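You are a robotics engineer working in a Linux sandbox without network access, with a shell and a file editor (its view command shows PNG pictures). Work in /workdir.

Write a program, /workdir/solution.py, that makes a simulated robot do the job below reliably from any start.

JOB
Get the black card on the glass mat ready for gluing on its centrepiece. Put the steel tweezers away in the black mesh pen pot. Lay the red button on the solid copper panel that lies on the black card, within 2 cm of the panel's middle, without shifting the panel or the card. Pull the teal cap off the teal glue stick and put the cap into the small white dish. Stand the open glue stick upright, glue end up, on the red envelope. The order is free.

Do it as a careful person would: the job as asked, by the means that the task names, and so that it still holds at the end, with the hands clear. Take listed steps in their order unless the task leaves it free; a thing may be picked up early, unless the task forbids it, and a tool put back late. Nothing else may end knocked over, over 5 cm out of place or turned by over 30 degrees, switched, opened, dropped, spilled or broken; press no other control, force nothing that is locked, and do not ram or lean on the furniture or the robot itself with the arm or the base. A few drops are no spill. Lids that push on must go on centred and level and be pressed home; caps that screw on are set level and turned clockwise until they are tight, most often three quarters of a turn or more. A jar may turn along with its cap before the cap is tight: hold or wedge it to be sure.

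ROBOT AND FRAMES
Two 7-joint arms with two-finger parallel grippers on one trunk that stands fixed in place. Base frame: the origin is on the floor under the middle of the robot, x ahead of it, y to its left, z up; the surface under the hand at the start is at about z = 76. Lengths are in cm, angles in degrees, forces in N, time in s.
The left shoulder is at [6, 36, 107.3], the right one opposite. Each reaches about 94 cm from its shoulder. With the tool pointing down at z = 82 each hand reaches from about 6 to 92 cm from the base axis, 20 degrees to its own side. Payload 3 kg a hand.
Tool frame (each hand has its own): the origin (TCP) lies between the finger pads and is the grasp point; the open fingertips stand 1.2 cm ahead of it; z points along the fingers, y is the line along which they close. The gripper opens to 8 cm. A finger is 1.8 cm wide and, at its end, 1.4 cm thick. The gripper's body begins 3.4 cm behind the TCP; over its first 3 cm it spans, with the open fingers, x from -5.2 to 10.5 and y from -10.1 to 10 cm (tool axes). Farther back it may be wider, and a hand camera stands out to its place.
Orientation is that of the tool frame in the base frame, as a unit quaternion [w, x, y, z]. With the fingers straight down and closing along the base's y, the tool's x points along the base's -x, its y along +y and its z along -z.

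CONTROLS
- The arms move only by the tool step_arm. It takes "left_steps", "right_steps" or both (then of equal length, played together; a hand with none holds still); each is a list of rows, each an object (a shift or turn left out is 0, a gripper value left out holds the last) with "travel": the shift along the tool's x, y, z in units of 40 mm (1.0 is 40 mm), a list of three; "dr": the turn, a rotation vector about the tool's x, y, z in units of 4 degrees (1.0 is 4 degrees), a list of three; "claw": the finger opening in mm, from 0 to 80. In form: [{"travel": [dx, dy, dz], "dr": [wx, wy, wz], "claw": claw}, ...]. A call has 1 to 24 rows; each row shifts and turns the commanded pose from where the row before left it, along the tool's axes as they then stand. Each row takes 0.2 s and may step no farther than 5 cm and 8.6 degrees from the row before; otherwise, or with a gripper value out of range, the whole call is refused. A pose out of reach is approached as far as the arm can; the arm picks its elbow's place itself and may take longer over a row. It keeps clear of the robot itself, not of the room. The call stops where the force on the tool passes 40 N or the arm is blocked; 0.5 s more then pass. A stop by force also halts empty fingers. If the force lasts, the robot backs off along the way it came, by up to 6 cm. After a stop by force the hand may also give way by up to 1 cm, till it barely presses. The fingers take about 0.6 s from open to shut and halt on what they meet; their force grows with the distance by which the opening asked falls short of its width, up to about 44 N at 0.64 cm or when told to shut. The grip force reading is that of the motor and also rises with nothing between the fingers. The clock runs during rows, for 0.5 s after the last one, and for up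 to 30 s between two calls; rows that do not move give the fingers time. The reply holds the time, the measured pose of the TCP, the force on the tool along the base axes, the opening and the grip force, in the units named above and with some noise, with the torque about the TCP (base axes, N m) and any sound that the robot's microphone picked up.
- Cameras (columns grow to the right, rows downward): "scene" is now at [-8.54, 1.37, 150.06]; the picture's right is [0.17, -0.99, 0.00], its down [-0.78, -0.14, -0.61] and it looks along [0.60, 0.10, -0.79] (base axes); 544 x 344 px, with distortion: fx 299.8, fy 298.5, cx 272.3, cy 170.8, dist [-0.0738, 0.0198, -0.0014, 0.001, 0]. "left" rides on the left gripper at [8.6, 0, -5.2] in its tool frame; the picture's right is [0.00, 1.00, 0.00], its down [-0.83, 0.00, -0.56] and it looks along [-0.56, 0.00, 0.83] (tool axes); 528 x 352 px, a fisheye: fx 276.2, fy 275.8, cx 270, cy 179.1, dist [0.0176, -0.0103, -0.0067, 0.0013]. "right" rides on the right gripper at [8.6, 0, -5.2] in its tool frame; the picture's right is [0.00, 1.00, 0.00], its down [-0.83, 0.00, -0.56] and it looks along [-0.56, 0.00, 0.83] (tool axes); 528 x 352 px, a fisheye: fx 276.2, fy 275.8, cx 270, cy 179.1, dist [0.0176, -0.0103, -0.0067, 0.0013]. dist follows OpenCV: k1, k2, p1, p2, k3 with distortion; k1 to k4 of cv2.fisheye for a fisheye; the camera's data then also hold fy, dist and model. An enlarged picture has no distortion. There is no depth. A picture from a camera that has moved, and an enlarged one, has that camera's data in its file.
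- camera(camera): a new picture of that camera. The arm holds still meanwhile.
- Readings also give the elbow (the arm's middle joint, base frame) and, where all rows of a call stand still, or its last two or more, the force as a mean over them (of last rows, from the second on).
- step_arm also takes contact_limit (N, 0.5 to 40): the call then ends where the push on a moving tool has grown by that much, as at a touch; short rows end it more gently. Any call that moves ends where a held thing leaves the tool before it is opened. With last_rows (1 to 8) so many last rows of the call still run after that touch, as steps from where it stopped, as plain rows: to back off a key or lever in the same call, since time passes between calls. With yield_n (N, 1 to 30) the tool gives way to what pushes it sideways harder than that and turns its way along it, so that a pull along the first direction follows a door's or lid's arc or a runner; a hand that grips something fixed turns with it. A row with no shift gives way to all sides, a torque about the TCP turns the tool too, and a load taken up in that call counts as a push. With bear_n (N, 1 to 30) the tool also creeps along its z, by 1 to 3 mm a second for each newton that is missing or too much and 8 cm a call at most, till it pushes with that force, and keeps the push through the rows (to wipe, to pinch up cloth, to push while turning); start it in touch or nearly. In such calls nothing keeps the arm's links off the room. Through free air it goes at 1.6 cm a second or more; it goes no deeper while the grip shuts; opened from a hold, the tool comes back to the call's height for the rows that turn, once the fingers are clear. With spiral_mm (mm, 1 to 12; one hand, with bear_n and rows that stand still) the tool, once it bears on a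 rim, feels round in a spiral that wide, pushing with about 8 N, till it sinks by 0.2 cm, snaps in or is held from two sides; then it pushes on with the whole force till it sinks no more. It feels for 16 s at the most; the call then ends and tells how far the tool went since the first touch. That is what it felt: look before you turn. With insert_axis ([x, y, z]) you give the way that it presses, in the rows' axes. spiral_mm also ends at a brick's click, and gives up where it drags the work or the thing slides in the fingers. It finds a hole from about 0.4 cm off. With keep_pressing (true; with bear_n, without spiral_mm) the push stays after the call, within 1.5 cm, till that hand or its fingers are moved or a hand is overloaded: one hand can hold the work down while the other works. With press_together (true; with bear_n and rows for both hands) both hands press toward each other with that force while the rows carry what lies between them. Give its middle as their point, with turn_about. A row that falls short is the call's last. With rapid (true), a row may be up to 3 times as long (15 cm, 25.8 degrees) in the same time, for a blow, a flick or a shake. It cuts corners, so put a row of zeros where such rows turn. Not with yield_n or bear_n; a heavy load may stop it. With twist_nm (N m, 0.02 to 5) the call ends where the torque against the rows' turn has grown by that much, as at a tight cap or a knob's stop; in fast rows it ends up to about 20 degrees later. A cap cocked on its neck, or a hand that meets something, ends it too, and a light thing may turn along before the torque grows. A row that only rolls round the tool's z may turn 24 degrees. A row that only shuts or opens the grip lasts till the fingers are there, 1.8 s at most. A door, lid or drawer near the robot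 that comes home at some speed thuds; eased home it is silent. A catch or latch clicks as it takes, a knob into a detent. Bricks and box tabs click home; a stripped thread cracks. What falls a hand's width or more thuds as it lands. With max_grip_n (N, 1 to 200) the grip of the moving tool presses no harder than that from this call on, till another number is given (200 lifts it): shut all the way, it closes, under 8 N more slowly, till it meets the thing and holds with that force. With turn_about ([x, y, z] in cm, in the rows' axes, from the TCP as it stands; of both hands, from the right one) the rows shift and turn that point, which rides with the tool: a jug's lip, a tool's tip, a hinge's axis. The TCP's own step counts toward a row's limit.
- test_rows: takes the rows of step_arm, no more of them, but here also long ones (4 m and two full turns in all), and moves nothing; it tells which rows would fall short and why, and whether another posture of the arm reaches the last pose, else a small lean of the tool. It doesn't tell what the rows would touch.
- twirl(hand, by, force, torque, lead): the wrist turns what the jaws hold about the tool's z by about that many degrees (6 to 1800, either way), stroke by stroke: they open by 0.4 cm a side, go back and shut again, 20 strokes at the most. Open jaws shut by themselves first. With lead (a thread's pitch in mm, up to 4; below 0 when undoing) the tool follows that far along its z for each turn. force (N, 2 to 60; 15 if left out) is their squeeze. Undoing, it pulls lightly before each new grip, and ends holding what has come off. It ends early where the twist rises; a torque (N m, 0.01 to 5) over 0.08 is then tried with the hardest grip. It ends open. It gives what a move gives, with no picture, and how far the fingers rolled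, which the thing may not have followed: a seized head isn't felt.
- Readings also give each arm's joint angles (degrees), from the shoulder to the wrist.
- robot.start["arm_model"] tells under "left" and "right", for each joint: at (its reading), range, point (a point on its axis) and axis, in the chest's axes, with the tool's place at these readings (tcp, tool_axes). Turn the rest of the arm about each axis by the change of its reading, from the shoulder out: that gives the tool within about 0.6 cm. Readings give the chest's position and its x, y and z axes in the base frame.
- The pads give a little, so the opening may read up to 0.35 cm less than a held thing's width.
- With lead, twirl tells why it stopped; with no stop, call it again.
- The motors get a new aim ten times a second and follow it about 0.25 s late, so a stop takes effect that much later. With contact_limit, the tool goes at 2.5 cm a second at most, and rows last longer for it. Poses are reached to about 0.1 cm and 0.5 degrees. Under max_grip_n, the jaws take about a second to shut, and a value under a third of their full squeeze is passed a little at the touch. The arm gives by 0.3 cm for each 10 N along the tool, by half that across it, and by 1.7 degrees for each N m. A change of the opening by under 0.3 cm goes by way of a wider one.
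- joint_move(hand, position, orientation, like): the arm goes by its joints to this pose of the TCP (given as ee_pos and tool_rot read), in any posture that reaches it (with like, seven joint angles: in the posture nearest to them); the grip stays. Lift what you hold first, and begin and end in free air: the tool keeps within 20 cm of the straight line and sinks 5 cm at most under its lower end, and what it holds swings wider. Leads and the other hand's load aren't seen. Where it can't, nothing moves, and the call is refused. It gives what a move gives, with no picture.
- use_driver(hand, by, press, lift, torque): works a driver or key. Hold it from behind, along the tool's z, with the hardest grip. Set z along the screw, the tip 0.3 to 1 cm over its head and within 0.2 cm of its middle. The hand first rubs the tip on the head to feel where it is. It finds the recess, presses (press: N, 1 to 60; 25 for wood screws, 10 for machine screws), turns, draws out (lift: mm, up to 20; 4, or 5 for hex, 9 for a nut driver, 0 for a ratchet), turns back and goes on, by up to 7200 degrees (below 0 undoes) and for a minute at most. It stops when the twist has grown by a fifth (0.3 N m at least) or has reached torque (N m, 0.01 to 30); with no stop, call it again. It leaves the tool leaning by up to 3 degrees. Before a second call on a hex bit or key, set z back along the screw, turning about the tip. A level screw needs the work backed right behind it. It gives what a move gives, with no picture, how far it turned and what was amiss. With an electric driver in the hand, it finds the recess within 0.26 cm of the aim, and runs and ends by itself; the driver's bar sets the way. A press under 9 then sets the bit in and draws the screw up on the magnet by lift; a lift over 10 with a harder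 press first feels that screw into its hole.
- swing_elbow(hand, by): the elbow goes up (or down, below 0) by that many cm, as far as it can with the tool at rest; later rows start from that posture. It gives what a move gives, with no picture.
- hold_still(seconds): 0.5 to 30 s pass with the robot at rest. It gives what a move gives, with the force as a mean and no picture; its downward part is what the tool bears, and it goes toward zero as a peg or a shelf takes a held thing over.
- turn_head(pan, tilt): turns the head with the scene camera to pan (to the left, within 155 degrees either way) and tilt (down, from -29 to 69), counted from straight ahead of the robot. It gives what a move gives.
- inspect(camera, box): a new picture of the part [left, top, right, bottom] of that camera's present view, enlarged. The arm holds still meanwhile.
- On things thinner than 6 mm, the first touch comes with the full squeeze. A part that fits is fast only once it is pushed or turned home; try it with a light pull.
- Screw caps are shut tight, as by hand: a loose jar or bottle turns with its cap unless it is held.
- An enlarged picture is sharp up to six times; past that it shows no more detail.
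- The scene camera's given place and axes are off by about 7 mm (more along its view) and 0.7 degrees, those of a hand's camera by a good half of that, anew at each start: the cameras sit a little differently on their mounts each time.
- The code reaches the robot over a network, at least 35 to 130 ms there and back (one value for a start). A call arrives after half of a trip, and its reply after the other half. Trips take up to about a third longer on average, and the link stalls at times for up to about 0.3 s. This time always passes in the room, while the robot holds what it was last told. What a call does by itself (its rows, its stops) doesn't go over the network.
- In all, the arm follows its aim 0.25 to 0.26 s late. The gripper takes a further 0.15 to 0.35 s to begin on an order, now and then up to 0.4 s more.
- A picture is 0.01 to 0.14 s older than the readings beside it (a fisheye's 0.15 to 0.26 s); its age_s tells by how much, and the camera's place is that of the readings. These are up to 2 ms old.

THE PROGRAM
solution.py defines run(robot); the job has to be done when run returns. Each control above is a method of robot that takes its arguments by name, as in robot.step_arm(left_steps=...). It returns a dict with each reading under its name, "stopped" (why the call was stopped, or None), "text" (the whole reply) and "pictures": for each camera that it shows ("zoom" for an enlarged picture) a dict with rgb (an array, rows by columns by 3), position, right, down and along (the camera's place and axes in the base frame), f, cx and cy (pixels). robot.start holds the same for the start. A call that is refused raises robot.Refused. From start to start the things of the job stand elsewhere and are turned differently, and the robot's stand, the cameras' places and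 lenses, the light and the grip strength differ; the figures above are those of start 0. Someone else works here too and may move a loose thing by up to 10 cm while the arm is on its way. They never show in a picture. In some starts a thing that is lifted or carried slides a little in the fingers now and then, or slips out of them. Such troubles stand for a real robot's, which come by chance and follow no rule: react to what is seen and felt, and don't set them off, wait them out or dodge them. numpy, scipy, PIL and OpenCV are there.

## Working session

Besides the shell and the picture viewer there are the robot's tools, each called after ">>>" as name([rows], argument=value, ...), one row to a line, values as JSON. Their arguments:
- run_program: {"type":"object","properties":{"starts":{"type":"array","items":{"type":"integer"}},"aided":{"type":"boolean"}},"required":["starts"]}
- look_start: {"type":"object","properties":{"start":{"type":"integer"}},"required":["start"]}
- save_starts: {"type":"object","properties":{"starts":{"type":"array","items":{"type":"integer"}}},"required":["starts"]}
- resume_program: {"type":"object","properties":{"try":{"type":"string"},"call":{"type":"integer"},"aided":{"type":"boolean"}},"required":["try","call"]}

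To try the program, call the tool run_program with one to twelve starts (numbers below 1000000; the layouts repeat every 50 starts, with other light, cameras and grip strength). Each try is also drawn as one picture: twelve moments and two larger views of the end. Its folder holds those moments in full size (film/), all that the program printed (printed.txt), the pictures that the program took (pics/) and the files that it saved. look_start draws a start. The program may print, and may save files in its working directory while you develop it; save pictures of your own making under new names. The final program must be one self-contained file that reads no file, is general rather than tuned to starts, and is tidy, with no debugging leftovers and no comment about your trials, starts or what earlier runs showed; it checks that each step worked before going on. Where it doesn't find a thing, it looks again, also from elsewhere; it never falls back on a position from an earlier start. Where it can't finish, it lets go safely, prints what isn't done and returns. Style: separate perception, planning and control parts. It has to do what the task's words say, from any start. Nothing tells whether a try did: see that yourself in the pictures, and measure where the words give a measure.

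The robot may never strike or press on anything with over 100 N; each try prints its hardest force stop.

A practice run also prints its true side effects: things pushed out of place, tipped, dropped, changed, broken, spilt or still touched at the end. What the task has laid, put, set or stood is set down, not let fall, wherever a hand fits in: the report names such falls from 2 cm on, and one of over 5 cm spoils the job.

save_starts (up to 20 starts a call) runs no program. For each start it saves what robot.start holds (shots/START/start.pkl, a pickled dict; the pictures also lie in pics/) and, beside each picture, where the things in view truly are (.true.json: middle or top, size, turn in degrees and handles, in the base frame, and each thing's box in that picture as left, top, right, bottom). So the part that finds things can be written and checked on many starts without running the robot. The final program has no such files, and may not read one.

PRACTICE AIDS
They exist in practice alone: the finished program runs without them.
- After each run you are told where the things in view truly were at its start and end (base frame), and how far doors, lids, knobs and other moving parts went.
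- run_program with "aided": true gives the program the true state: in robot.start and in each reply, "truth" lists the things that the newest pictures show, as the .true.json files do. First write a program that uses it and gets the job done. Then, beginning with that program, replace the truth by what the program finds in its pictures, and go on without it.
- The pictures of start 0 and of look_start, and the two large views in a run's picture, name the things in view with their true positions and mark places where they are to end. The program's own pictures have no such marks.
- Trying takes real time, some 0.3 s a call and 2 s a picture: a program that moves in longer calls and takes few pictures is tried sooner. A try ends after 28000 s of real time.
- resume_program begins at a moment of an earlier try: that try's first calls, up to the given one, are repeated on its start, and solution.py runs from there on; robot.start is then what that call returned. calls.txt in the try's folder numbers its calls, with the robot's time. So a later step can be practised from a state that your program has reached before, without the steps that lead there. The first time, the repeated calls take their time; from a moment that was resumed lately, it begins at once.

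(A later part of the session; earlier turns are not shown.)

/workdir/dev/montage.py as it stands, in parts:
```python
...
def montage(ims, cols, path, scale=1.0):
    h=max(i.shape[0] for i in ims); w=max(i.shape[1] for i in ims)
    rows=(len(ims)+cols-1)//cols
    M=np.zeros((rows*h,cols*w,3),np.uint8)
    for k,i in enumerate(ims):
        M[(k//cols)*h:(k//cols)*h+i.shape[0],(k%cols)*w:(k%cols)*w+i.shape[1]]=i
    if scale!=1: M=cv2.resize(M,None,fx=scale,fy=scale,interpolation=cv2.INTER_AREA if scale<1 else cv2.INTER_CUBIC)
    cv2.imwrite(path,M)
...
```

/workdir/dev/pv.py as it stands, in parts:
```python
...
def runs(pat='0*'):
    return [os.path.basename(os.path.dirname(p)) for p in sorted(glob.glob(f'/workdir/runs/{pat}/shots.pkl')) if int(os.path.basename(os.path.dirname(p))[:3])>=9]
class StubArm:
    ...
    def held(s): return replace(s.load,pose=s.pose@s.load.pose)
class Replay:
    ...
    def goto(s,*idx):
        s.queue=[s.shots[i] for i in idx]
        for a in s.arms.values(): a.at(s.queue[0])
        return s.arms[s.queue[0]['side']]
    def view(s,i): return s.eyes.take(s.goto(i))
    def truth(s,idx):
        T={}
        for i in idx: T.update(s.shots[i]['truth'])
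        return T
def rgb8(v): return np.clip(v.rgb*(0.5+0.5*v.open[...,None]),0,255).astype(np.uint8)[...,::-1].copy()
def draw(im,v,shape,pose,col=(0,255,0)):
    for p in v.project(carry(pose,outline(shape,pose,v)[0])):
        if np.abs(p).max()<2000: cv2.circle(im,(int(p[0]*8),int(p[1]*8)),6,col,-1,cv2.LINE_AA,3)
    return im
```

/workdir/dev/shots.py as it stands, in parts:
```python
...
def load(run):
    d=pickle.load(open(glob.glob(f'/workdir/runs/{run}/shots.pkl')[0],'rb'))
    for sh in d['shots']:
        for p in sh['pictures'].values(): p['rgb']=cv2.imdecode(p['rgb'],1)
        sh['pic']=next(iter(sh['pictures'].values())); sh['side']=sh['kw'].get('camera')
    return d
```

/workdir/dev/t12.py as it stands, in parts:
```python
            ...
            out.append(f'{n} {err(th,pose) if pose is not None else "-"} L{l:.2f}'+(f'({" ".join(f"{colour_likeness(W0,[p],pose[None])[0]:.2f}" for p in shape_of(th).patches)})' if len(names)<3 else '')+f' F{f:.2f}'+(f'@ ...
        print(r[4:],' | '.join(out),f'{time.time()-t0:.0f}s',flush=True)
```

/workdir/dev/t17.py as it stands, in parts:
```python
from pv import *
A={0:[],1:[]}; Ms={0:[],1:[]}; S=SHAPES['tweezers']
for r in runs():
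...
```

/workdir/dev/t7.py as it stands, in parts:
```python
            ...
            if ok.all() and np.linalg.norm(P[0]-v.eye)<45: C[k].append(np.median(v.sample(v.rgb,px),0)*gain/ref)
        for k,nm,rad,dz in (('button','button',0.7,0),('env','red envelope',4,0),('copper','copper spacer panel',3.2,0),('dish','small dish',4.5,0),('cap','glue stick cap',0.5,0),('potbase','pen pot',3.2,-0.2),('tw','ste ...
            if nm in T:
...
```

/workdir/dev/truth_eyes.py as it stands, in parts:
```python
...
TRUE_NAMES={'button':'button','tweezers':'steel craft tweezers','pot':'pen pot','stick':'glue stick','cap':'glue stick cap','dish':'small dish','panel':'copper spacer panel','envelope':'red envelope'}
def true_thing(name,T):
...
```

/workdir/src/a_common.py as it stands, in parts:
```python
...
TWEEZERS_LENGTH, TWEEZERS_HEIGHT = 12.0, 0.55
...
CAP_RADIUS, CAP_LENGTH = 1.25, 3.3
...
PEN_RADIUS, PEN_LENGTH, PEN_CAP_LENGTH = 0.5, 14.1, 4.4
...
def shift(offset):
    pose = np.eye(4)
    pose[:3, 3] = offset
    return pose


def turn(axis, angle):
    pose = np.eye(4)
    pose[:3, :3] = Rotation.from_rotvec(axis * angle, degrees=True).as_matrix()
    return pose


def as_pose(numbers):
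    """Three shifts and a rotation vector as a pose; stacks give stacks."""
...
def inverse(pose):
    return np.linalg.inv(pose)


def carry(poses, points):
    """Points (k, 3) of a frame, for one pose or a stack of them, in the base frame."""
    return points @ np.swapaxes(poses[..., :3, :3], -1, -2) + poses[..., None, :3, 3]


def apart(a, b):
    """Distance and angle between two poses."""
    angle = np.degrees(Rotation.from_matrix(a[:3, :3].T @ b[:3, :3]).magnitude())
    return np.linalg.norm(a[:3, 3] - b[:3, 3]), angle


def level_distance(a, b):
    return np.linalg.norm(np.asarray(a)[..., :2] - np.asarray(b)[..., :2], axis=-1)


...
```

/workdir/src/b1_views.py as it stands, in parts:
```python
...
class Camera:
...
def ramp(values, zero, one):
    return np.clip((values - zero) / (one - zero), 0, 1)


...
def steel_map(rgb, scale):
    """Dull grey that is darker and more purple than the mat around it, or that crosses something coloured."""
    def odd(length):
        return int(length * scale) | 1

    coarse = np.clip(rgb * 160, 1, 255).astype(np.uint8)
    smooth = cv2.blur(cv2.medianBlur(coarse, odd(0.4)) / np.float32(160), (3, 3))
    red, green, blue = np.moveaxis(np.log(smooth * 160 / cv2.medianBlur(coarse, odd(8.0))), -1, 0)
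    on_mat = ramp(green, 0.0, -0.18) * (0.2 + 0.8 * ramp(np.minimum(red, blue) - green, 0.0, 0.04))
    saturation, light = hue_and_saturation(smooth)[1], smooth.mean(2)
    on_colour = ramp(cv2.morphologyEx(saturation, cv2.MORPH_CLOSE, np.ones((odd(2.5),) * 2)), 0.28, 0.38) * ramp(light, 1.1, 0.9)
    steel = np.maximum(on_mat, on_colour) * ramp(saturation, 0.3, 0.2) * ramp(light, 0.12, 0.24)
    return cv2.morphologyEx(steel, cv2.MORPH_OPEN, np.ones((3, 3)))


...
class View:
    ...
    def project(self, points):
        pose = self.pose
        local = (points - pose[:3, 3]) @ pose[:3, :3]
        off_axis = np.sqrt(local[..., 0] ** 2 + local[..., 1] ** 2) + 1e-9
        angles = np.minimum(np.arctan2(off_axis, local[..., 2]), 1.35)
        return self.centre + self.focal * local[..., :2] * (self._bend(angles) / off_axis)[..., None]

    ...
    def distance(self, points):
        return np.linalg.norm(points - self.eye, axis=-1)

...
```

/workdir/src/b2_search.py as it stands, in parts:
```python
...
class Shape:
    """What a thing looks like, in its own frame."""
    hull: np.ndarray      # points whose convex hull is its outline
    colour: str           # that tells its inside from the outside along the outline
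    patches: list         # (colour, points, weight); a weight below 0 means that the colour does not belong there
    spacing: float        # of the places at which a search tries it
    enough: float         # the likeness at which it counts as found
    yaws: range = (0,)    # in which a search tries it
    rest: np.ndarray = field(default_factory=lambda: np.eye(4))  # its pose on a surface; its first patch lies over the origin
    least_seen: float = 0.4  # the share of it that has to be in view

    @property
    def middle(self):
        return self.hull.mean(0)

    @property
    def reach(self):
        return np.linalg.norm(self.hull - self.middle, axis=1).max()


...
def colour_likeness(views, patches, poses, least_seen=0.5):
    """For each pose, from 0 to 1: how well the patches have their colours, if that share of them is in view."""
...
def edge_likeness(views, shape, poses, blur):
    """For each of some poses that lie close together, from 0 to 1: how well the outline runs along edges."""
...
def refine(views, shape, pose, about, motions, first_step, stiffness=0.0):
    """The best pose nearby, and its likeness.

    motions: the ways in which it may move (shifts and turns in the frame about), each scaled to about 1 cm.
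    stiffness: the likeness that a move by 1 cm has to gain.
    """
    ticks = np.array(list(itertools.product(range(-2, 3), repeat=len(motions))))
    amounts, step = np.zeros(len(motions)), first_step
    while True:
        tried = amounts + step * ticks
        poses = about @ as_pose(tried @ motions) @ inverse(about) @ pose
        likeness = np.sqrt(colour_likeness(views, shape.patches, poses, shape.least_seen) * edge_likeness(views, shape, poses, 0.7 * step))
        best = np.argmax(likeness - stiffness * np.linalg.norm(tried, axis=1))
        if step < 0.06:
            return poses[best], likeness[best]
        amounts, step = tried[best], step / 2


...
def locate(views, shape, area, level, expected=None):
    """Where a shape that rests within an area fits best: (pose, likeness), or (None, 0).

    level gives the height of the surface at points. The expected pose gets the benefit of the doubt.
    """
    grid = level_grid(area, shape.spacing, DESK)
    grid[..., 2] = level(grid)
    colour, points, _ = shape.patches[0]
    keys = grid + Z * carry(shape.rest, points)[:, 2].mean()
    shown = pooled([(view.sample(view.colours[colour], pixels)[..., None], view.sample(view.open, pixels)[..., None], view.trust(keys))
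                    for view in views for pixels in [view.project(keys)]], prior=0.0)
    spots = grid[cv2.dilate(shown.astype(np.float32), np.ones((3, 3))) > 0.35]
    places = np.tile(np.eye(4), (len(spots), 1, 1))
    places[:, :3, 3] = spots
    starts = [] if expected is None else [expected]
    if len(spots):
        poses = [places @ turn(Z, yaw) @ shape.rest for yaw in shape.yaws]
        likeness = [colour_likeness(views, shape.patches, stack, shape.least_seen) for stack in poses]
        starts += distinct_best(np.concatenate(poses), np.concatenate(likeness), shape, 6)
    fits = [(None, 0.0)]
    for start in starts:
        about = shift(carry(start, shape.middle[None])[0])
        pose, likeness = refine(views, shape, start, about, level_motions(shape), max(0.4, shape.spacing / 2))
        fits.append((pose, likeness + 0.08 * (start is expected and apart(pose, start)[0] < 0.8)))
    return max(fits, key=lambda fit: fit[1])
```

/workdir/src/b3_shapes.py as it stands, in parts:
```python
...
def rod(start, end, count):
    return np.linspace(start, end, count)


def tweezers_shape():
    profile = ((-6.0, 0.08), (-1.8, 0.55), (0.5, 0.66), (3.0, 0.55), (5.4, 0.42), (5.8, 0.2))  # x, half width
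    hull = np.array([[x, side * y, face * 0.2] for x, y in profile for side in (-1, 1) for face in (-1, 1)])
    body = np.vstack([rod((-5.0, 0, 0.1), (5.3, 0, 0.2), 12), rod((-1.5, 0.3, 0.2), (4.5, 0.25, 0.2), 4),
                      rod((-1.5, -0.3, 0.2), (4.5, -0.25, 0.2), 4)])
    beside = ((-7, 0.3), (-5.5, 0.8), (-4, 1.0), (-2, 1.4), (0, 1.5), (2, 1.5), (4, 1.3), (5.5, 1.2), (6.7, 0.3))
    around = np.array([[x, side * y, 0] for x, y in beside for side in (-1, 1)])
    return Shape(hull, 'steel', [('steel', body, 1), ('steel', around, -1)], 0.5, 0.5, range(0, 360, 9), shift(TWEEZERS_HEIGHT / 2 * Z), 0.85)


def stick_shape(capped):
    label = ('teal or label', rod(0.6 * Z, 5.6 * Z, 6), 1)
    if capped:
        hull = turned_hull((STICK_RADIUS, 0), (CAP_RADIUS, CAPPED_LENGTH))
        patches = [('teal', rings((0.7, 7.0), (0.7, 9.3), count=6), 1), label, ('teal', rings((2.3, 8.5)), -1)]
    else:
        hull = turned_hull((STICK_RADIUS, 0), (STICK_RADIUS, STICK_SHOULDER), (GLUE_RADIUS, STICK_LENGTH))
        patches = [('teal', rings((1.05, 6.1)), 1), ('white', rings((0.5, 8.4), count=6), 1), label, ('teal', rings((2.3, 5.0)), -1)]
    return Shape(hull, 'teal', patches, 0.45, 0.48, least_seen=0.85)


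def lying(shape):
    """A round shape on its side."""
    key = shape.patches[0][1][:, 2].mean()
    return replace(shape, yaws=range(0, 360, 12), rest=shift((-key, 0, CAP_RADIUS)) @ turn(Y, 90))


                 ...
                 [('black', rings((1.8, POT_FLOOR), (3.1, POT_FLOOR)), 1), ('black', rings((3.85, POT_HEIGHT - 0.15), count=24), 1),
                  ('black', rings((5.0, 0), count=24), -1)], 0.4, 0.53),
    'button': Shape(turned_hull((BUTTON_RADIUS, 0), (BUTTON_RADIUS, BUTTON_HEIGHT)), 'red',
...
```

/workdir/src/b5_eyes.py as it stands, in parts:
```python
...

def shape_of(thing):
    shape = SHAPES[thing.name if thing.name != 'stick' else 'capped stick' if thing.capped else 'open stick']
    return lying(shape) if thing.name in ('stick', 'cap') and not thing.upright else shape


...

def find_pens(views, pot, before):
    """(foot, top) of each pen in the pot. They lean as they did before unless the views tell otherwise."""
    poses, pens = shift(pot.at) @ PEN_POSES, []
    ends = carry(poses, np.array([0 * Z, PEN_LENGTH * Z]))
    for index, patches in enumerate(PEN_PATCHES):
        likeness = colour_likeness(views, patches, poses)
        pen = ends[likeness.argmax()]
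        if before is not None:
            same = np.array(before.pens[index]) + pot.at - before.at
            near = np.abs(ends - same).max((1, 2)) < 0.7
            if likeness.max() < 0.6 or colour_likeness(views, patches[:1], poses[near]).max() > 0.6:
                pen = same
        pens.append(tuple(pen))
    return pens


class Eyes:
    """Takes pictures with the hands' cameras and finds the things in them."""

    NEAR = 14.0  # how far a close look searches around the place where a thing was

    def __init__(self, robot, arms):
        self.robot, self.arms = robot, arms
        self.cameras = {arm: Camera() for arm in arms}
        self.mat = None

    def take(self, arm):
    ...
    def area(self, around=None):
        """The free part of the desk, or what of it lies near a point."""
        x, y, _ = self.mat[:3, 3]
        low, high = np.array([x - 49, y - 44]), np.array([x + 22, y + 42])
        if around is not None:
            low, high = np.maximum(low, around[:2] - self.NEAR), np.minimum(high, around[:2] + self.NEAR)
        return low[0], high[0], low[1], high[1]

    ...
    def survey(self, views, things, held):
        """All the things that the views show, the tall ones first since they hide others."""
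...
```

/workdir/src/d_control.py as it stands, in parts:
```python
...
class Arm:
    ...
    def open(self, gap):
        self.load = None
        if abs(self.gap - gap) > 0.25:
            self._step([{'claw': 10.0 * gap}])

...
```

View /workdir/view/a.png

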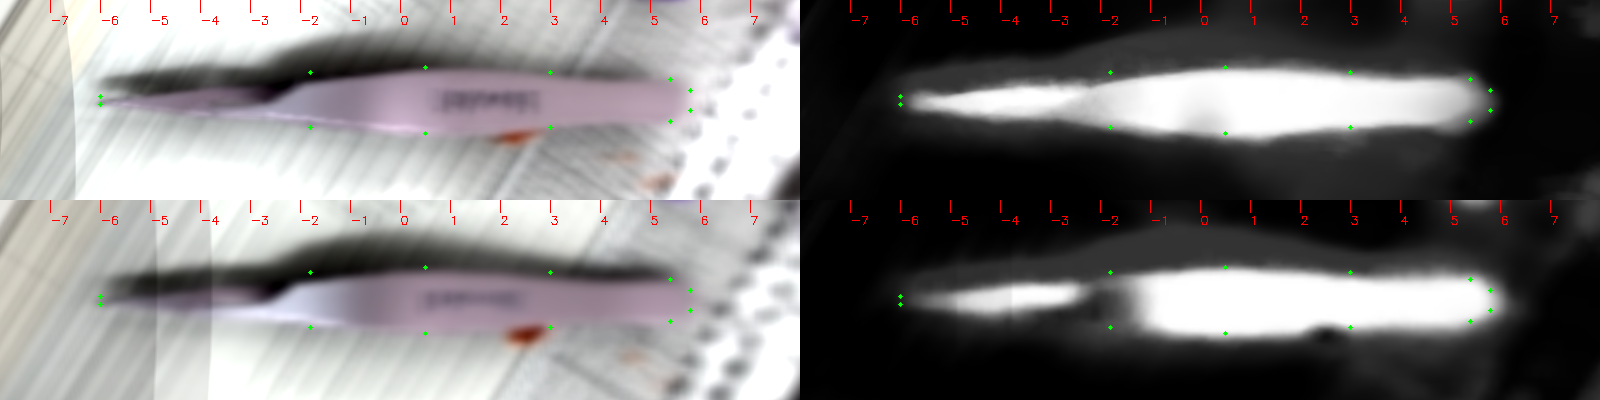

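```bash
cd /workdir && python3 - <<'E'
p='src/b3_shapes.py'; s=open(p).read()
a=s.index('def tweezers_shape'); b=s.index('def stick_shape')
s=s[:a]+'''def mirrored(*points):
    return np.array([(x, side * y, z) for x, y, z in points for side in (-1, 1)])


def tweezers_shape():
    top = mirrored((-5.8, 0.06, -0.1), (-2, 0.4, 0.2), (0.6, 0.62, 0.25), (3, 0.52, 0.1), (5.6, 0.42, -0.1), (6, 0.22, -0.15))
    body = np.vstack([rod((-5, 0, -0.1), (-3, 0, 0), 3), mirrored(*rod((-1, 0.25, 0.25), (4, 0.2, 0), 6))])
    around = mirrored((-3.5, 0.9, 0), (-2, 1.2, 0), (0, 1.4, 0), (2, 1.4, 0), (4, 1.2, 0), (5.5, 1.1, 0), (6.6, 0.2, -0.2))
    handle = mirrored(*rod((4.3, 0.26, 0), (5.6, 0.22, -0.1), 3))
    beside_point = mirrored(*rod((-4.6, 0.42, -0.1), (-5.8, 0.3, -0.1), 3))
    patches = [('steel', body, 1), ('steel', around, -1.3), ('steel', handle, 1), ('steel', beside_point, -0.8)]
    return Shape(np.vstack([top, top * [1, 1, 0] - 0.2 * Z]), 'steel', patches, 0.45, 0.5, range(0, 360, 6),
                 shift(TWEEZERS_HEIGHT / 2 * Z), least_seen=0.85)


'''+s[b:]
s=s.replace("0.4, 0.53),","0.4, 0.5),")
open(p,'w').write(s)
p='src/b2_search.py'; s=open(p).read()
s=s.replace('''        fits.append((pose, likeness + 0.08 * (start is expected and apart(pose, start)[0] < 0.8)))
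    return max(fits, key=lambda fit: fit[1])
''','''        as_expected = start is expected and apart(pose, start)[0] < 0.8
        fits.append((likeness + 0.025 * as_expected, pose, likeness + 0.08 * as_expected))
    return max(fits, key=lambda fit: fit[0])[1:]
''').replace("fits = [(None, 0.0)]","fits = [(0.0, None, 0.0)]")
open(p,'w').write(s)
E
dev/py dev/t17.py | sed 's/np.float64//g' | awk 'NR%2==0||NR%6==1'; cat > dev/t18.py <<'E'
from pv import *
# whole surveys
for r in runs(sys.argv[1]):
    R=Replay(r); things={}
    for idx in (R.first,R.last):
        if not idx or idx is R.last and idx==R.first: continue
        V=[R.view(i) for i in idx]; T=R.truth(idx); t0=time.time(); R.eyes.log.clear(); f=R.eyes.survey(V,{},set()); out=[]
        for n in TRUE_NAMES:
            th=true_thing(n,T); Ls='/'.join(f'{l[4]:.2f}' for l in R.eyes.log if l[0]==n)
            if n=='cap' and true_thing('stick',T).capped: continue
            if n not in f: out.append(f'{n} NONE {Ls}'); continue
            e=level_distance(f[n].at,th.at); x=''
            if n=='tweezers': x=f' a{apart(f[n].pose,th.pose)[1]:.0f}'
            if n=='pot': x=f' pens{np.abs(np.subtract(f[n].pens,th.pens)).max():.1f}'
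            if n=='stick' and (f[n].capped!=th.capped or not f[n].upright): x=' WRONGFORM'
            out.append(f'{n[:4]} {e:.1f}{x} {Ls}'+(f' BAD@{f[n].at}' if e>0.7 else ''))
        print(r[9:],' | '.join(out),f'{time.time()-t0:.0f}s',flush=True)
E
(dev/py dev/t18.py '009*' > /tmp/o1 2>&1;dev/py dev/t18.py '010_start[24]*' >> /tmp/o1 2>&1) &  dev/py dev/t18.py '010_start1*' > /tmp/o2 2>&1; wait; cat /tmp/o1 /tmp/o2
```

```text
009_start0 21 [-0.3   0.05] 0.6 flipped 0.49 [(0.92), (0.83), (0.97), (0.89)] [0.4] 76.8
009_start0 13 [-0.6  0.1] 0.55 flipped 0.51 [(0.94), (0.89), (0.63), (0.88)] [0.37] 76.8
009_start1 14 [-0.25 -0.05] 0.63 flipped 0.55 [(0.93), (0.87), (0.83), (0.89)] [0.45] 76.8
009_start2 13 [-0.4   0.05] 0.58 flipped 0.5 [(0.96), (0.8), (0.86), (0.89)] [0.38] 76.8
009_start3 22 [-0.25  0.05] 0.63 flipped 0.52 [(0.91), (0.88), (0.96), (0.88)] [0.43] 76.8
009_start3 13 [-0.15  0.1 ] 0.62 flipped 0.53 [(0.95), (0.86), (0.85), (0.87)] [0.43] 76.8
010_start10 12 [0. 0.] 0.6 flipped 0.51 [(0.97), (0.91), (0.85), (0.86)] [0.4] 76.8
010_start14 12 [-0.3  0.1] 0.57 flipped 0.47 [(0.97), (0.89), (0.95), (0.88)] [0.35] 76.8
010_start18 22 [0.05 0.  ] 0.63 flipped 0.53 [(0.94), (0.88), (0.97), (0.88)] [0.43] 76.8
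010_start18 13 [0. 0.] 0.61 flipped 0.53 [(0.96), (0.88), (0.79), (0.86)] [0.43] 76.8
010_start21 13 [-0.05  0.15] 0.59 flipped 0.5 [(0.97), (0.86), (0.93), (0.86)] [0.39] 76.8
010_start24 12 [-0.05  0.05] 0.57 flipped 0.48 [(0.95), (0.88), (0.72), (0.88)] [0.38] 76.8
010_start28 21 [ 0.15 -0.  ] 0.64 flipped 0.52 [(0.95), (0.88), (0.97), (0.89)] [0.44] 76.8
010_start28 13 [-0.05 -0.  ] 0.59 flipped 0.51 [(0.97), (0.88), (0.81), (0.87)] [0.39] 76.8
010_start4 12 [-0.05 -0.05] 0.53 flipped 0.44 [(0.91), (0.9), (0.97), (0.89)] [0.31] 76.8
010_start4 13 [-0.2 -0. ] 0.57 flipped 0.47 [(0.93), (0.9), (0.97), (0.9)] [0.34] 76.8
0 butt 0.1 0.77 | twee 0.3 a1 0.64 | pot 0.3 pens0.3 0.73 | stic 72.5 WRONGFORM 0.43/0.56/0.50/0.71 BAD@[61.98 62.51 77.25] | dish 0.1 0.82 | pane 0.1 0.84 | enve 0.1 0.95 11s
0 butt 0.1 0.92 | tweezers NONE 0.48 | pot 0.4 pens1.5 0.71 | stic 37.0 WRONGFORM 0.60/0.41/0.40/0.71 BAD@[62.03 62.35 77.25] | cap NONE  | dish 0.0 0.79 | pane 0.1 0.85 | enve 0.1 0.90 9s
1 butt 0.2 0.87 | twee 3.0 a176 0.52 BAD@[ 83.14 -14.62  76.78] | pot 0.1 pens1.3 0.70 | stic 0.1 0.37/0.68/0.35/0.64 | dish 0.1 0.85 | pane 0.1 0.85 | enve 0.1 0.94 10s
1 butt 0.1 0.89 | tweezers NONE 0.46 | pot 0.1 pens1.3 0.68 | stic 34.9 WRONGFORM 0.57/0.36/0.50/0.65 BAD@[67.17 48.09 77.25] | cap NONE  | dish 0.1 0.82 | pane 0.1 0.84 | enve 0.1 0.93 10s
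2 butt 0.2 0.75 | twee 0.3 a1 0.63 | pot 0.3 pens0.7 0.69 | stic 72.4 WRONGFORM 0.21/0.63/0.50/0.74 BAD@[57.33 57.26 77.25] | dish 0.1 0.86 | pane 0.1 0.87 | enve 0.2 0.92 9s
2 butt 0.1 0.91 | twee 56.6 a18 0.59 BAD@[ 74.1  -29.63  76.28] | pot 0.1 pens0.8 0.68 | stic 38.5 WRONGFORM 0.58/0.37/0.40/0.74 BAD@[57.28 57.31 77.25] | cap NONE  | dish 0.1 0.83 | pane 0.1 0.86 | enve 0.1 0.86 12s
3 butt 0.1 0.63 | twee 23.7 a122 0.63 BAD@[59.9   4.65 76.78] | pot 0.4 pens0.2 0.62 | stic 74.2 WRONGFORM 0.23/0.64/0.45/0.69 BAD@[68.7  52.31 77.25] | dish 0.1 0.85 | pane 0.1 0.86 | enve 0.1 0.93 12s
3 butt 0.1 0.88 | twee 23.6 a69 0.62 BAD@[60.    4.7  76.78] | pot 0.2 pens0.2 0.65 | stic 40.5 WRONGFORM 0.58/0.35/0.43/0.70 BAD@[68.65 52.26 77.25] | cap NONE  | dish 0.1 0.82 | pane 0.1 0.86 | enve 0.1 0.88 12s
21 butt 0.1 0.80 | twee 0.2 a2 0.62 | pot 0.1 pens0.3 0.69 | stic 74.0 WRONGFORM 0.23/0.67/0.51/0.69 BAD@[63.62 52.08 77.25] | dish 0.1 0.87 | pane 0.1 0.87 | enve 0.2 0.90 13s
24 butt 0.1 0.87 | twee 0.2 a1 0.63 | pot 0.0 pens1.1 0.71 | stic 72.5 WRONGFORM 0.38/0.65/0.35/0.72 BAD@[56.98 62.53 77.25] | dish 0.1 0.85 | pane 0.0 0.88 | enve 0.1 0.91 12s
24 butt 0.1 0.88 | twee 33.6 a60 0.59 BAD@[ 74.01 -25.01  76.28] | pot 0.1 pens0.2 0.71 | stic 38.6 WRONGFORM 0.58/0.32/0.38/0.73 BAD@[57.08 62.65 77.25] | cap NONE  | dish 0.1 0.78 | pane 0.0 0.86 | enve 0.1 0.89 13s
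28 butt 0.0 0.81 | twee 0.2 a1 0.66 | pot 0.1 pens0.2 0.71 | stic 72.8 WRONGFORM 0.43/0.67/0.36/0.69 BAD@[57.62 62.6  77.25] | dish 0.1 0.87 | pane 0.0 0.89 | enve 0.1 0.92 11s
28 butt 0.1 0.93 | twee 45.4 a4 0.57 BAD@[ 74.11 -24.4   76.28] | pot 0.1 pens0.2 0.73 | stic 63.8 WRONGFORM 0.58/0.38/0.40/0.72 BAD@[57.25 62.67 77.25] | cap NONE  | dish 0.1 0.83 | pane 0.1 0.88 | enve 0.1 0.86 9s
4 butt 0.2 0.83 | twee 0.4 a2 0.55 | pot 0.2 pens1.0 0.68 | stic 71.7 WRONGFORM 0.37/0.66/0.52/0.71 BAD@[58.8  52.36 77.25] | dish 0.1 0.84 | pane 0.2 0.86 | enve 0.1 0.91 9s
4 butt 0.1 0.91 | twee 15.6 a159 0.54 BAD@[59.93  4.36 76.78] | pot 0.1 pens0.6 0.67 | stic 35.3 WRONGFORM 0.58/0.33/0.47/0.72 BAD@[58.8  52.36 77.25] | cap NONE  | dish 0.2 0.80 | pane 0.2 0.86 | enve 0.1 0.86 10s
10 butt 0.1 0.84 | twee 32.2 a23 0.52 BAD@[60.71  6.95 76.78] | pot 0.1 pens0.6 0.73 | stic 72.5 WRONGFORM 0.29/0.66/0.34/0.72 BAD@[71.67 52.6  77.25] | dish 0.1 0.83 | pane 0.2 0.87 | enve 0.1 0.92 13s
10 butt 0.1 0.92 | twee 34.9 a105 0.52 BAD@[60.71  6.85 76.78] | pot 0.0 pens1.0 0.72 | stic 35.3 WRONGFORM 0.55/0.35/0.48/0.71 BAD@[71.77 52.5  77.25] | cap NONE  | dish 0.1 0.78 | pane 0.2 0.87 | enve 0.1 0.90 10s
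12 butt 0.3 0.74 | twee 0.3 a1 0.61 | pot 0.1 pens2.1 0.71 | stic 74.2 WRONGFORM 0.26/0.65/0.52/0.73 BAD@[63.39 52.38 77.25] | dish 0.1 0.85 | pane 0.1 0.87 | enve 0.1 0.91 14s
14 butt 0.1 0.87 | twee 32.2 a24 0.52 BAD@[60.73  7.01 76.78] | pot 0.0 pens0.7 0.66 | stic 72.6 WRONGFORM 0.32/0.64/0.37/0.72 BAD@[71.93 52.57 77.25] | dish 0.1 0.78 | pane 0.2 0.87 | enve 0.1 0.92 11s
14 butt 0.1 0.86 | twee 11.1 a75 0.53 BAD@[60.75  7.02 76.78] | pot 0.0 pens1.0 0.65 | stic 44.3 WRONGFORM 0.59/0.32/0.47/0.72 BAD@[71.98 52.56 77.25] | cap NONE  | dish 0.1 0.70 | pane 0.0 0.86 | enve 0.0 0.88 13s
18 butt 0.2 0.78 | twee 0.2 a1 0.65 | pot 0.3 pens0.7 0.77 | stic 74.5 WRONGFORM 0.30/0.66/0.45/0.75 BAD@[63.48 57.66 77.25] | dish 0.1 0.86 | pane 0.0 0.87 | enve 0.1 0.90 14s
18 butt 0.1 0.91 | twee 47.3 a22 0.63 BAD@[ 73.96 -30.6   76.28] | pot 0.2 pens0.6 0.74 | stic 57.2 WRONGFORM 0.58/0.37/0.40/0.75 BAD@[63.48 57.72 77.25] | cap NONE  | dish 0.1 0.82 | pane 0.1 0.87 | enve 0.1 0.86 13s
```

```bash
cd /workdir && python3 - <<'E'
p='src/b3_shapes.py'; s=open(p).read()
s=s.replace('''    return replace(shape, yaws=range(0, 360, 12), rest=shift((-key, 0, CAP_RADIUS)) @ turn(Y, 90))''','''    beyond = [('teal', rod((0, -0.6, z), (0, 0.6, z), 3), -1) for z in (shape.hull[:, 2].min() - 1.5, shape.hull[:, 2].max() + 1.5)]
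    return replace(shape, patches=shape.patches + beyond, enough=shape.enough + 0.07, yaws=range(0, 360, 12),
                   rest=shift((-key, 0, CAP_RADIUS)) @ turn(Y, 90))''')
open(p,'w').write(s)
p='src/b1_views.py'; s=open(p).read()
s=s.replace('''    red, green, blue = np.moveaxis(np.log(smooth * 160 / cv2.medianBlur(coarse, odd(8.0))), -1, 0)
''','''    around = cv2.medianBlur(coarse, odd(8.0)) / np.float32(160)
    red, green, blue = np.moveaxis(np.log(smooth / around), -1, 0)
''').replace("* ramp(light, 0.12, 0.24)","* ramp(light / around.mean(2), 0.32, 0.45)")
open(p,'w').write(s)
E
cat > dev/t19.py <<'E'
from pv import *
import json
Rr={}
for d in glob.glob('shots/*/'):
    T={}
    for f in glob.glob(d+'**/*.true.json',recursive=True):
        j=json.load(open(f)); 
        for t in (j if isinstance(j,list) else j.get('things',j)): T[t['name']]=t
    if 'copper spacer panel' not in T: continue
    m=np.array(T['copper spacer panel']['centre'])+[10.35,0.15,0]
    for n,t in T.items(): Rr.setdefault(n,[]).append((np.array(t['centre'])-m)[:2])
for n,a in Rr.items():
    a=np.array(a); print(f'{n:28}',len(a),a.min(0).round(),a.max(0).round())
ims=[]
for r in ('010_start12','009_start1','010_start24'):
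    R=Replay(r); V=[R.view(i) for i in R.first]; th=true_thing('pot',R.truth(R.first)); pens=find_pens(V,th,None); print(r,np.subtract(pens,th.pens).round(1).tolist())
    for v in V:
        c=v.project((th.at+7*Z)[None])[0]
        if not(0<c[0]<528 and 0<c[1]<352) or v.distance(th.at)>45: continue
        im=rgb8(v)
        for P,col in ((th.pens,(255,0,0)),(pens,(0,255,0))):
            for a,b in P:
                for p in v.project(rod(a,b,8)): cv2.circle(im,(int(p[0]*8),int(p[1]*8)),6,col,-1,cv2.LINE_AA,3)
        ims.append(cv2.resize(cv2.getRectSubPix(im,(170,170),tuple(c)),(310,310)))
montage(ims[:10],5,'view/a.png')
E
dev/py dev/t19.py
```

```text
steel craft tweezers         30 [  8. -22.] [  8. -22.]
pen pot                      30 [-42. -38.] [-23.   3.]
button                       30 [-45. -26.] [-21.  21.]
copper spacer panel          30 [-10.  -0.] [-10.  -0.]
glue stick                   30 [-24. -28.] [-24. -28.]
small dish                   30 [-14. -26.] [ -5. -22.]
red envelope                 30 [-40. -15.] [-27.  26.]
glue stick cap               30 [-24. -28.] [-24. -28.]
yellow gel pen cap           28 [-44. -39.] [-24.   6.]
red gel pen cap              27 [-44. -40.] [-25.   6.]
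yellow gel pen               24 [-41. -37.] [-24.   3.]
red gel pen                  25 [-42. -38.] [-23.   4.]
black card panel             23 [-10.   0.] [-10.   0.]
copper art deco frame        11 [ -9. -10.] [ -9. -10.]
clear glue cap               24 [ 4. 11.] [ 4. 11.]
glass craft mat              14 [0. 0.] [0. 0.]
copper offcut                8 [ 7. 20.] [13. 22.]
copper tree base             7 [9. 6.] [9. 6.]
wide copper tree tier        4 [9. 8.] [9. 8.]
copper tree top              2 [11.  5.] [11.  5.]
white background panel       14 [ -8. -40.] [ -8. -40.]
cream greeting label         5 [  1. -38.] [  1. -38.]
short lamp head              5 [  2. -37.] [  2. -37.]
tweezer leg                  1 [  8. -21.] [  8. -21.]
cream card base              3 [-12. -55.] [-12. -55.]
long lamp head               3 [ 6. 30.] [ 6. 31.]
010_start12 [[[1.5, -0.2, -0.1], [-1.6, -0.0, 0.1]], [[-2.1, 1.0, 0.0], [0.4, -0.1, 0.1]]]
009_start1 [[[0.1, 1.1, -0.0], [-0.0, 0.0, -0.0]], [[0.1, -0.0, 0.0], [-0.1, 0.1, 0.0]]]
010_start24 [[[0.1, -0.2, -0.0], [-0.2, 0.1, 0.1]], [[0.2, -0.1, -0.0], [-0.1, -0.0, 0.0]]]
```

View /workdir/view/a.png

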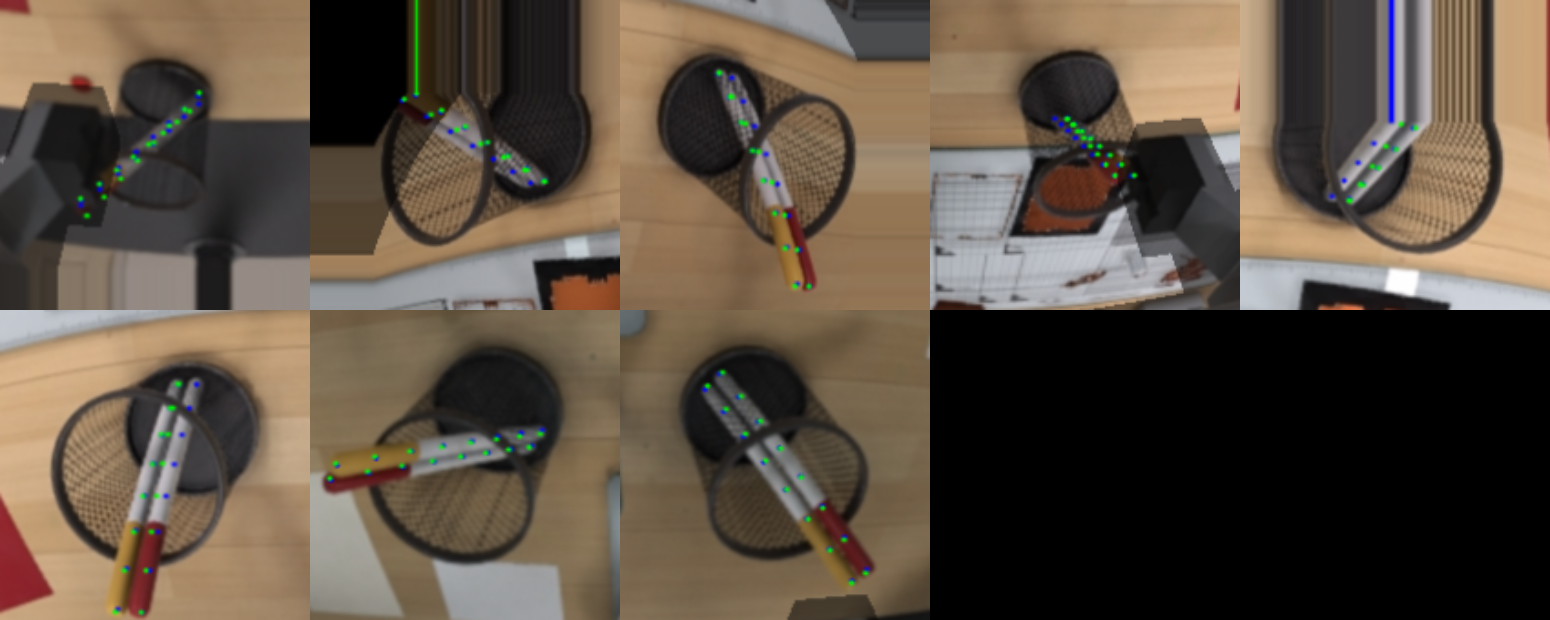

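```bash
cd /workdir && python3 - <<'E'
p='src/b5_eyes.py'; s=open(p).read()
a=s.index('def find_pens'); b=s.index('class Eyes')
s=s[:a]+'''def find_pens(views, pot, before):
    """(foot, top) of each pen in the pot. They lean as they did before unless the views tell otherwise."""
    poses = shift(pot.at) @ PEN_POSES
    lines = carry(poses, rod(0 * Z, PEN_LENGTH * Z, 6))
    red, yellow = (colour_likeness(views, patches, poses) for patches in PEN_PATCHES)
    if before is not None:
        same = np.array(before.pens) + pot.at - before.at
        near = [np.abs(lines[:, [0, -1]] - pen).max((1, 2)) < 0.7 for pen in same]
        if all(likeness.max() < 0.6 or colour_likeness(views, patches[:1], poses[close]).max() > 0.55
               for likeness, patches, close in zip((red, yellow), PEN_PATCHES, near)):
            return [tuple(pen) for pen in same]
    reds, yellows = np.argsort(-red)[:150], np.argsort(-yellow)[:150]
    gaps = np.linalg.norm(lines[reds, None] - lines[yellows], axis=-1).min(-1)
    together = red[reds, None] + yellow[yellows] - (gaps < 1.7 * PEN_RADIUS)
    i, j = np.unravel_index(together.argmax(), together.shape)
    return [tuple(lines[best, [0, -1]]) for best in (reds[i], yellows[j])]


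def pose_in_hand(views, arm):
    """Where the load really is in the tool frame: it may have slid or turned between the fingers."""
    motions = np.diag([1, 0, 1, 0, 12, 0])[[0, 2, 4]]
    pose, _ = refine(views, shape_of(arm.load, held=True), arm.held().pose, arm.pose, motions, 0.4, stiffness=0.04)
    return inverse(arm.pose) @ pose


'''+s[b:]
s=s.replace('''def shape_of(thing):''','''def shape_of(thing, held=False):''').replace("and not thing.upright else shape","and not (thing.upright or held) else shape")
s=s.replace("np.array([x - 49, y - 44]), np.array([x + 22, y + 42])","np.array([x - 50, y - 50]), np.array([x + 22, y + 40])")
open(p,'w').write(s)
E
(dev/py dev/t18.py '009*' > /tmp/o1 2>&1;dev/py dev/t18.py '010_start[24]*' >> /tmp/o1 2>&1) &  dev/py dev/t18.py '010_start1*' > /tmp/o2 2>&1; wait; cat /tmp/o1 /tmp/o2 | sed 's/| dish.*//'
cat > dev/t20.py <<'E'
from pv import *
rng=np.random.default_rng(0); ims=[]; from collections import defaultdict; St=defaultdict(list)
def state(arm,pose,n):
    k={'tweezers':np.array([[-6.,0,0],[5,0,0]]),'stick':np.array([[0,0,0.],[0,0,8]])}[n]
    return carry(pose,k)[:,[0,2]]
for r in runs(sys.argv[1]):
    R=Replay(r)
    for i,sh in enumerate(R.shots):
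        l=sh['loads'].get(sh['side'])
        if not l or l[0] not in('tweezers','stick'): continue
        arm=R.goto(i); meet=sh['stack'][-3]=='meet'; V=[R.view(i)]+([R.view(i+1)] if meet else []); R.goto(i)
        ref=arm.load.pose.copy(); t=R.truth([i]).get(TRUE_NAMES[l[0]]); out=[]
        fit0=pose_in_hand(V,arm); d0=state(arm,fit0,l[0])-state(arm,ref,l[0])
        for k in range(3):
            arm.load.pose=as_pose([rng.uniform(-.8,.8),0,rng.uniform(-.8,.8),0,rng.uniform(-10,10),0])@ref; before=np.linalg.norm(state(arm,arm.load.pose,l[0])-state(arm,ref,l[0]),axis=1)
            fit=pose_in_hand(V,arm); after=np.linalg.norm(state(arm,fit,l[0])-state(arm,ref,l[0]),axis=1); St[l[0],meet].append(np.r_[np.linalg.norm(d0,axis=1),before,after])
        if np.abs(d0).max()>0.7:
            for v in V: im=draw(draw(rgb8(v),v,shape_of(arm.load,True),arm.pose@ref,(255,0,0)),v,shape_of(arm.load,True),arm.pose@fit0); cv2.putText(im,f'{r} {i} {d0.round(1).tolist()}',(100,15),0,0.4,(0,255,255)); ims.append(im[:,100:430])
for k,s in St.items(): print(k,len(s),'drift | before | after (foot/tip, top/handle)'); print(np.percentile(s,[50,90,100],axis=0))
if ims: montage(ims[:10],5,'view/a.png',0.95)
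E
dev/py dev/t20.py '0*'
```

```text
0 butt 0.0 0.78 | twee 0.3 a1 0.63 | pot 0.3 pens0.3 0.73 | stic 0.1 0.43/0.56/0.37/0.34 
0 butt 0.1 0.92 | tweezers NONE 0.47 | pot 0.4 pens0.4 0.71 | stic 0.3 0.60/0.41/0.42/0.43 | cap 0.2 0.72/0.63 
1 butt 0.2 0.87 | twee 3.9 a167 0.52 BAD@[ 83.54 -13.78  76.78] | pot 0.1 pens0.3 0.70 | stic 0.1 0.37/0.68/0.40/0.44 
1 butt 0.1 0.89 | tweezers NONE 0.46 | pot 0.1 pens0.4 0.68 | stic 0.1 0.57/0.37/0.52/0.52 | cap 0.1 0.77/0.71 
2 butt 0.2 0.75 | twee 0.3 a1 0.62 | pot 0.3 pens0.7 0.69 | stic 0.1 0.20/0.63/0.35/0.46 
2 butt 0.1 0.91 | twee 56.9 a13 0.53 BAD@[78.97 39.32 76.78] | pot 0.1 pens0.8 0.68 | stic 0.1 0.58/0.36/0.42/0.42 | cap 0.1 0.74/0.59 
3 butt 0.1 0.63 | twee 23.1 a115 0.56 BAD@[59.99  3.8  76.78] | pot 0.4 pens0.2 0.62 | stic 0.1 0.24/0.64/0.38/0.49 
3 butt 0.1 0.88 | twee 23.7 a74 0.55 BAD@[60.1   3.99 76.78] | pot 0.2 pens0.2 0.65 | stic 0.1 0.58/0.35/0.47/0.45 | cap 0.1 0.73/0.60 
21 butt 0.1 0.80 | twee 0.2 a2 0.61 | pot 0.1 pens0.3 0.69 | stic 0.1 0.23/0.67/0.37/0.50 
24 butt 0.1 0.87 | twee 0.2 a1 0.62 | pot 0.0 pens0.2 0.71 | stic 0.1 0.38/0.65/0.38/0.33 
24 butt 0.1 0.88 | twee 36.7 a35 0.52 BAD@[55.13 14.11 76.78] | pot 0.1 pens0.2 0.71 | stic 0.0 0.58/0.33/0.39/0.39 | cap 0.1 0.73/0.61 
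28 butt 0.0 0.81 | twee 0.2 a1 0.64 | pot 0.1 pens0.2 0.71 | stic 0.1 0.43/0.67/0.39/0.37 
28 butt 0.1 0.93 | tweezers NONE 0.48 | pot 0.1 pens0.2 0.73 | stic 0.1 0.58/0.38/0.41/0.41 | cap 0.1 0.75/0.62 
4 butt 0.2 0.83 | twee 0.4 a2 0.54 | pot 0.2 pens0.3 0.68 | stic 0.1 0.29/0.66/0.38/0.44 
4 butt 0.1 0.91 | twee 52.7 a114 0.52 BAD@[83.91 33.78 76.78] | pot 0.1 pens0.6 0.67 | stic 0.0 0.58/0.33/0.48/0.49 | cap 0.3 0.74/0.65 
10 butt 0.1 0.84 | tweezers NONE 0.49 | pot 0.1 pens0.6 0.73 | stic 0.1 0.31/0.66/0.39/0.42 
10 butt 0.1 0.92 | tweezers NONE 0.46 | pot 0.0 pens0.4 0.72 | stic 0.2 0.55/0.35/0.50/0.52 | cap 0.2 0.74/0.71 
12 butt 0.3 0.74 | twee 0.3 a1 0.60 | pot 0.1 pens2.6 0.71 | stic 0.2 0.26/0.65/0.36/0.43 
14 butt 0.1 0.86 | tweezers NONE 0.49 | pot 0.0 pens0.3 0.66 | stic 0.1 0.24/0.64/0.40/0.39 
14 butt 0.1 0.86 | twee 11.0 a75 0.51 BAD@[60.65  6.67 76.78] | pot 0.0 pens0.3 0.65 | stic 0.1 0.59/0.32/0.49/0.53 | cap 0.1 0.72/0.72 
18 butt 0.2 0.78 | twee 0.1 a1 0.63 | pot 0.3 pens0.4 0.77 | stic 0.1 0.29/0.66/0.35/0.42 
18 butt 0.1 0.91 | twee 42.4 a112 0.52 BAD@[54.99  9.75 76.78] | pot 0.2 pens0.3 0.74 | stic 0.2 0.58/0.36/0.42/0.44 | cap 0.1 0.75/0.62 
('tweezers', True) 33 drift | before | after (foot/tip, top/handle)
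[[0.33 0.21 0.85 0.9  0.49 0.34]
 [0.48 0.49 1.51 1.27 1.2  0.86]
 [0.86 0.75 1.69 1.46 1.7  1.43]]
('tweezers', False) 66 drift | before | after (foot/tip, top/handle)
[[0.77 0.53 0.99 0.54 1.06 0.6 ]
 [2.19 0.87 1.79 0.85 3.23 1.13]
 [3.39 1.74 2.39 1.03 5.7  2.12]]
('stick', True) 33 drift | before | after (foot/tip, top/handle)
[[0.46 0.15 0.85 0.56 0.78 0.55]
 [0.92 0.24 1.34 0.88 1.66 0.87]
 [1.47 0.34 1.68 0.94 1.83 1.53]]
('stick', False) 60 drift | before | after (foot/tip, top/handle)
[[0.4  0.21 0.71 0.66 0.49 0.33]
 [0.71 0.36 1.26 1.12 1.01 0.67]
 [0.94 0.55 1.68 1.57 1.13 0.72]]
```

View /workdir/view/a.png

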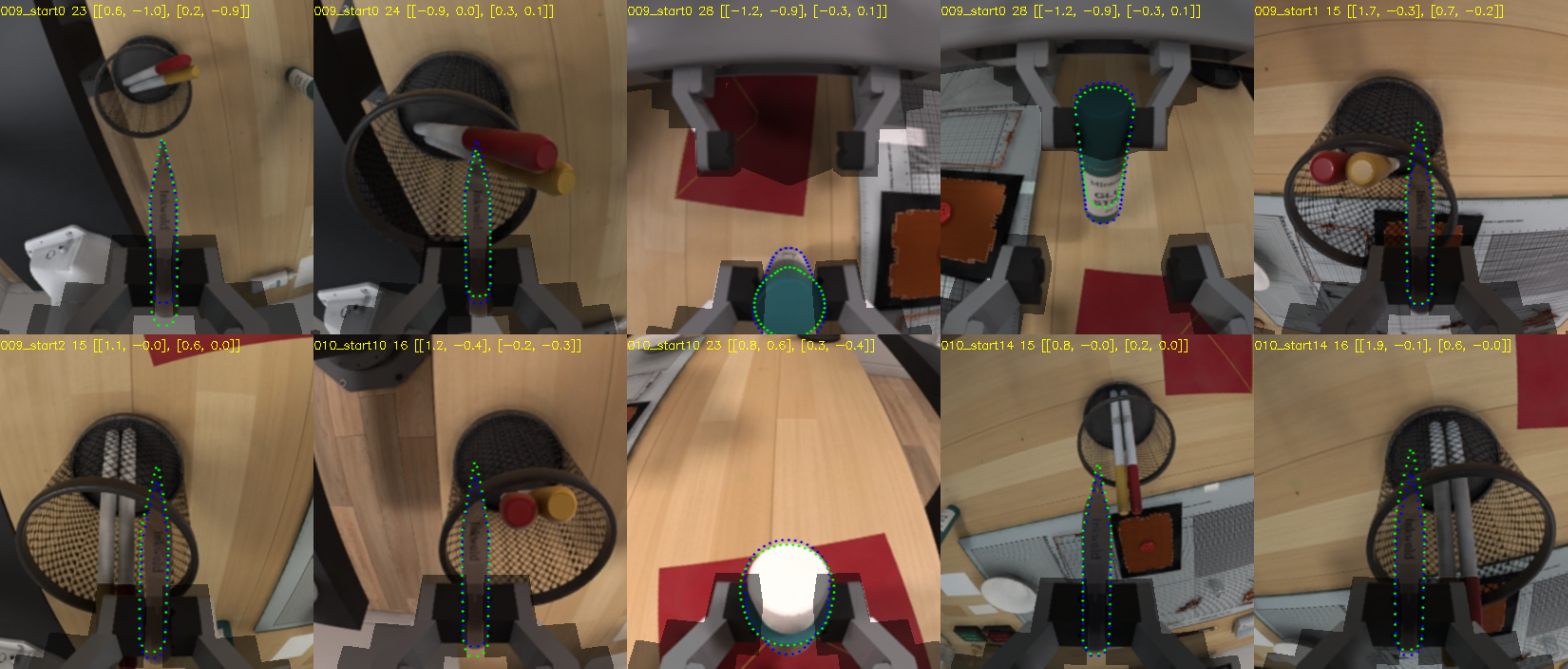

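```bash
cd /workdir && python3 - <<'E'
p='src/b2_search.py'; s=open(p).read()
s=s.replace("    least_seen: float = 0.4  # the share of it that has to be in view\n","    least_seen: float = 0.4  # the share of it that has to be in view\n    crispness: float = 0.5   # the share of its likeness that rests on its outline\n")
s=s.replace("        likeness = np.sqrt(colour_likeness(views, shape.patches, poses, shape.least_seen) * edge_likeness(views, shape, poses, 0.7 * step))","        likeness = (colour_likeness(views, shape.patches, poses, shape.least_seen) ** (1 - shape.crispness)\n                    * edge_likeness(views, shape, poses, 0.7 * step) ** shape.crispness)")
open(p,'w').write(s)
p='src/b3_shapes.py'; s=open(p).read()
s=s.replace("patches, 0.45, 0.5, range(0, 360, 6),\n                 shift(TWEEZERS_HEIGHT / 2 * Z), least_seen=0.85)","patches, 0.45, 0.62, range(0, 360, 6),\n                 shift(TWEEZERS_HEIGHT / 2 * Z), least_seen=0.85, crispness=0.25)")
open(p,'w').write(s)
p='src/b5_eyes.py'; s=open(p).read()
a=s.index('def pose_in_hand'); b=s.index('class Eyes')
s=s[:a]+'''def pose_in_hand(views, arm):
    """Where the stick or the tweezers really are in the tool frame: they may have slid lengthwise."""
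    held = arm.held()
    lengthwise = np.r_[Z if held.name == 'stick' else X, 0, 0, 0][None]
    shape = replace(shape_of(held, held=True), least_seen=0.3, crispness=0.6)
    pose, _ = refine(views, shape, held.pose, held.pose, lengthwise, 0.4, stiffness=0.03)
    return inverse(arm.pose) @ pose


'''+s[b:]
open(p,'w').write(s)
p='dev/t20.py'; s=open(p).read()
s=s.replace("as_pose([rng.uniform(-.8,.8),0,rng.uniform(-.8,.8),0,rng.uniform(-10,10),0])@ref","ref@shift((Z if l[0]=='stick' else X)*rng.uniform(-1.2,1.2))").replace("np.abs(d0).max()>0.7","np.abs(d0).max()>0.4 and meet")
open(p,'w').write(s)
E
dev/py dev/t20.py '0*' & (dev/py dev/t18.py '0*' 2>&1 | sed 's/| pot.*//; s/butt[^|]*|//'| paste - - ); wait
```

```text
('tweezers', True) 33 drift | before | after (foot/tip, top/handle)
[[0.05 0.05 0.84 0.84 0.11 0.11]
 [0.35 0.35 1.1  1.1  0.46 0.46]
 [0.5  0.5  1.16 1.16 0.78 0.78]]
('tweezers', False) 66 drift | before | after (foot/tip, top/handle)
[[0.2  0.2  0.63 0.63 0.46 0.46]
 [0.45 0.45 1.13 1.13 1.07 1.07]
 [0.85 0.85 1.19 1.19 1.34 1.34]]
('stick', True) 33 drift | before | after (foot/tip, top/handle)
[[0.25 0.25 0.64 0.64 0.24 0.24]
 [0.35 0.35 1.04 1.04 0.39 0.39]
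 [0.4  0.4  1.19 1.19 1.09 1.09]]
('stick', False) 60 drift | before | after (foot/tip, top/handle)
[[0.2  0.2  0.57 0.57 0.21 0.21]
 [0.45 0.45 1.04 1.04 0.46 0.46]
 [0.6  0.6  1.19 1.19 0.61 0.61]]
0  twee 0.3 a1 0.72 	0  tweezers NONE 0.53 
1  tweezers NONE 0.61 	1  tweezers NONE 0.55 
2  twee 0.4 a1 0.71 	2  tweezers NONE 0.60 
3  twee 4.0 a167 0.62 BAD@[78.55 -8.69 76.78] 	3  tweezers NONE 0.61 
10  tweezers NONE 0.56 	10  tweezers NONE 0.52 
12  twee 0.6 a1 0.69 	14  tweezers NONE 0.56 
14  tweezers NONE 0.57 	18  twee 0.2 a1 0.71 
18  tweezers NONE 0.58 	21  twee 0.2 a3 0.71 
24  twee 0.2 a1 0.71 	24  tweezers NONE 0.57 
28  twee 0.2 a1 0.73 	28  tweezers NONE 0.56 
4  twee 1.1 a1 0.63 BAD@[ 76.12 -13.15  76.78] 	4  tweezers NONE 0.59 
```

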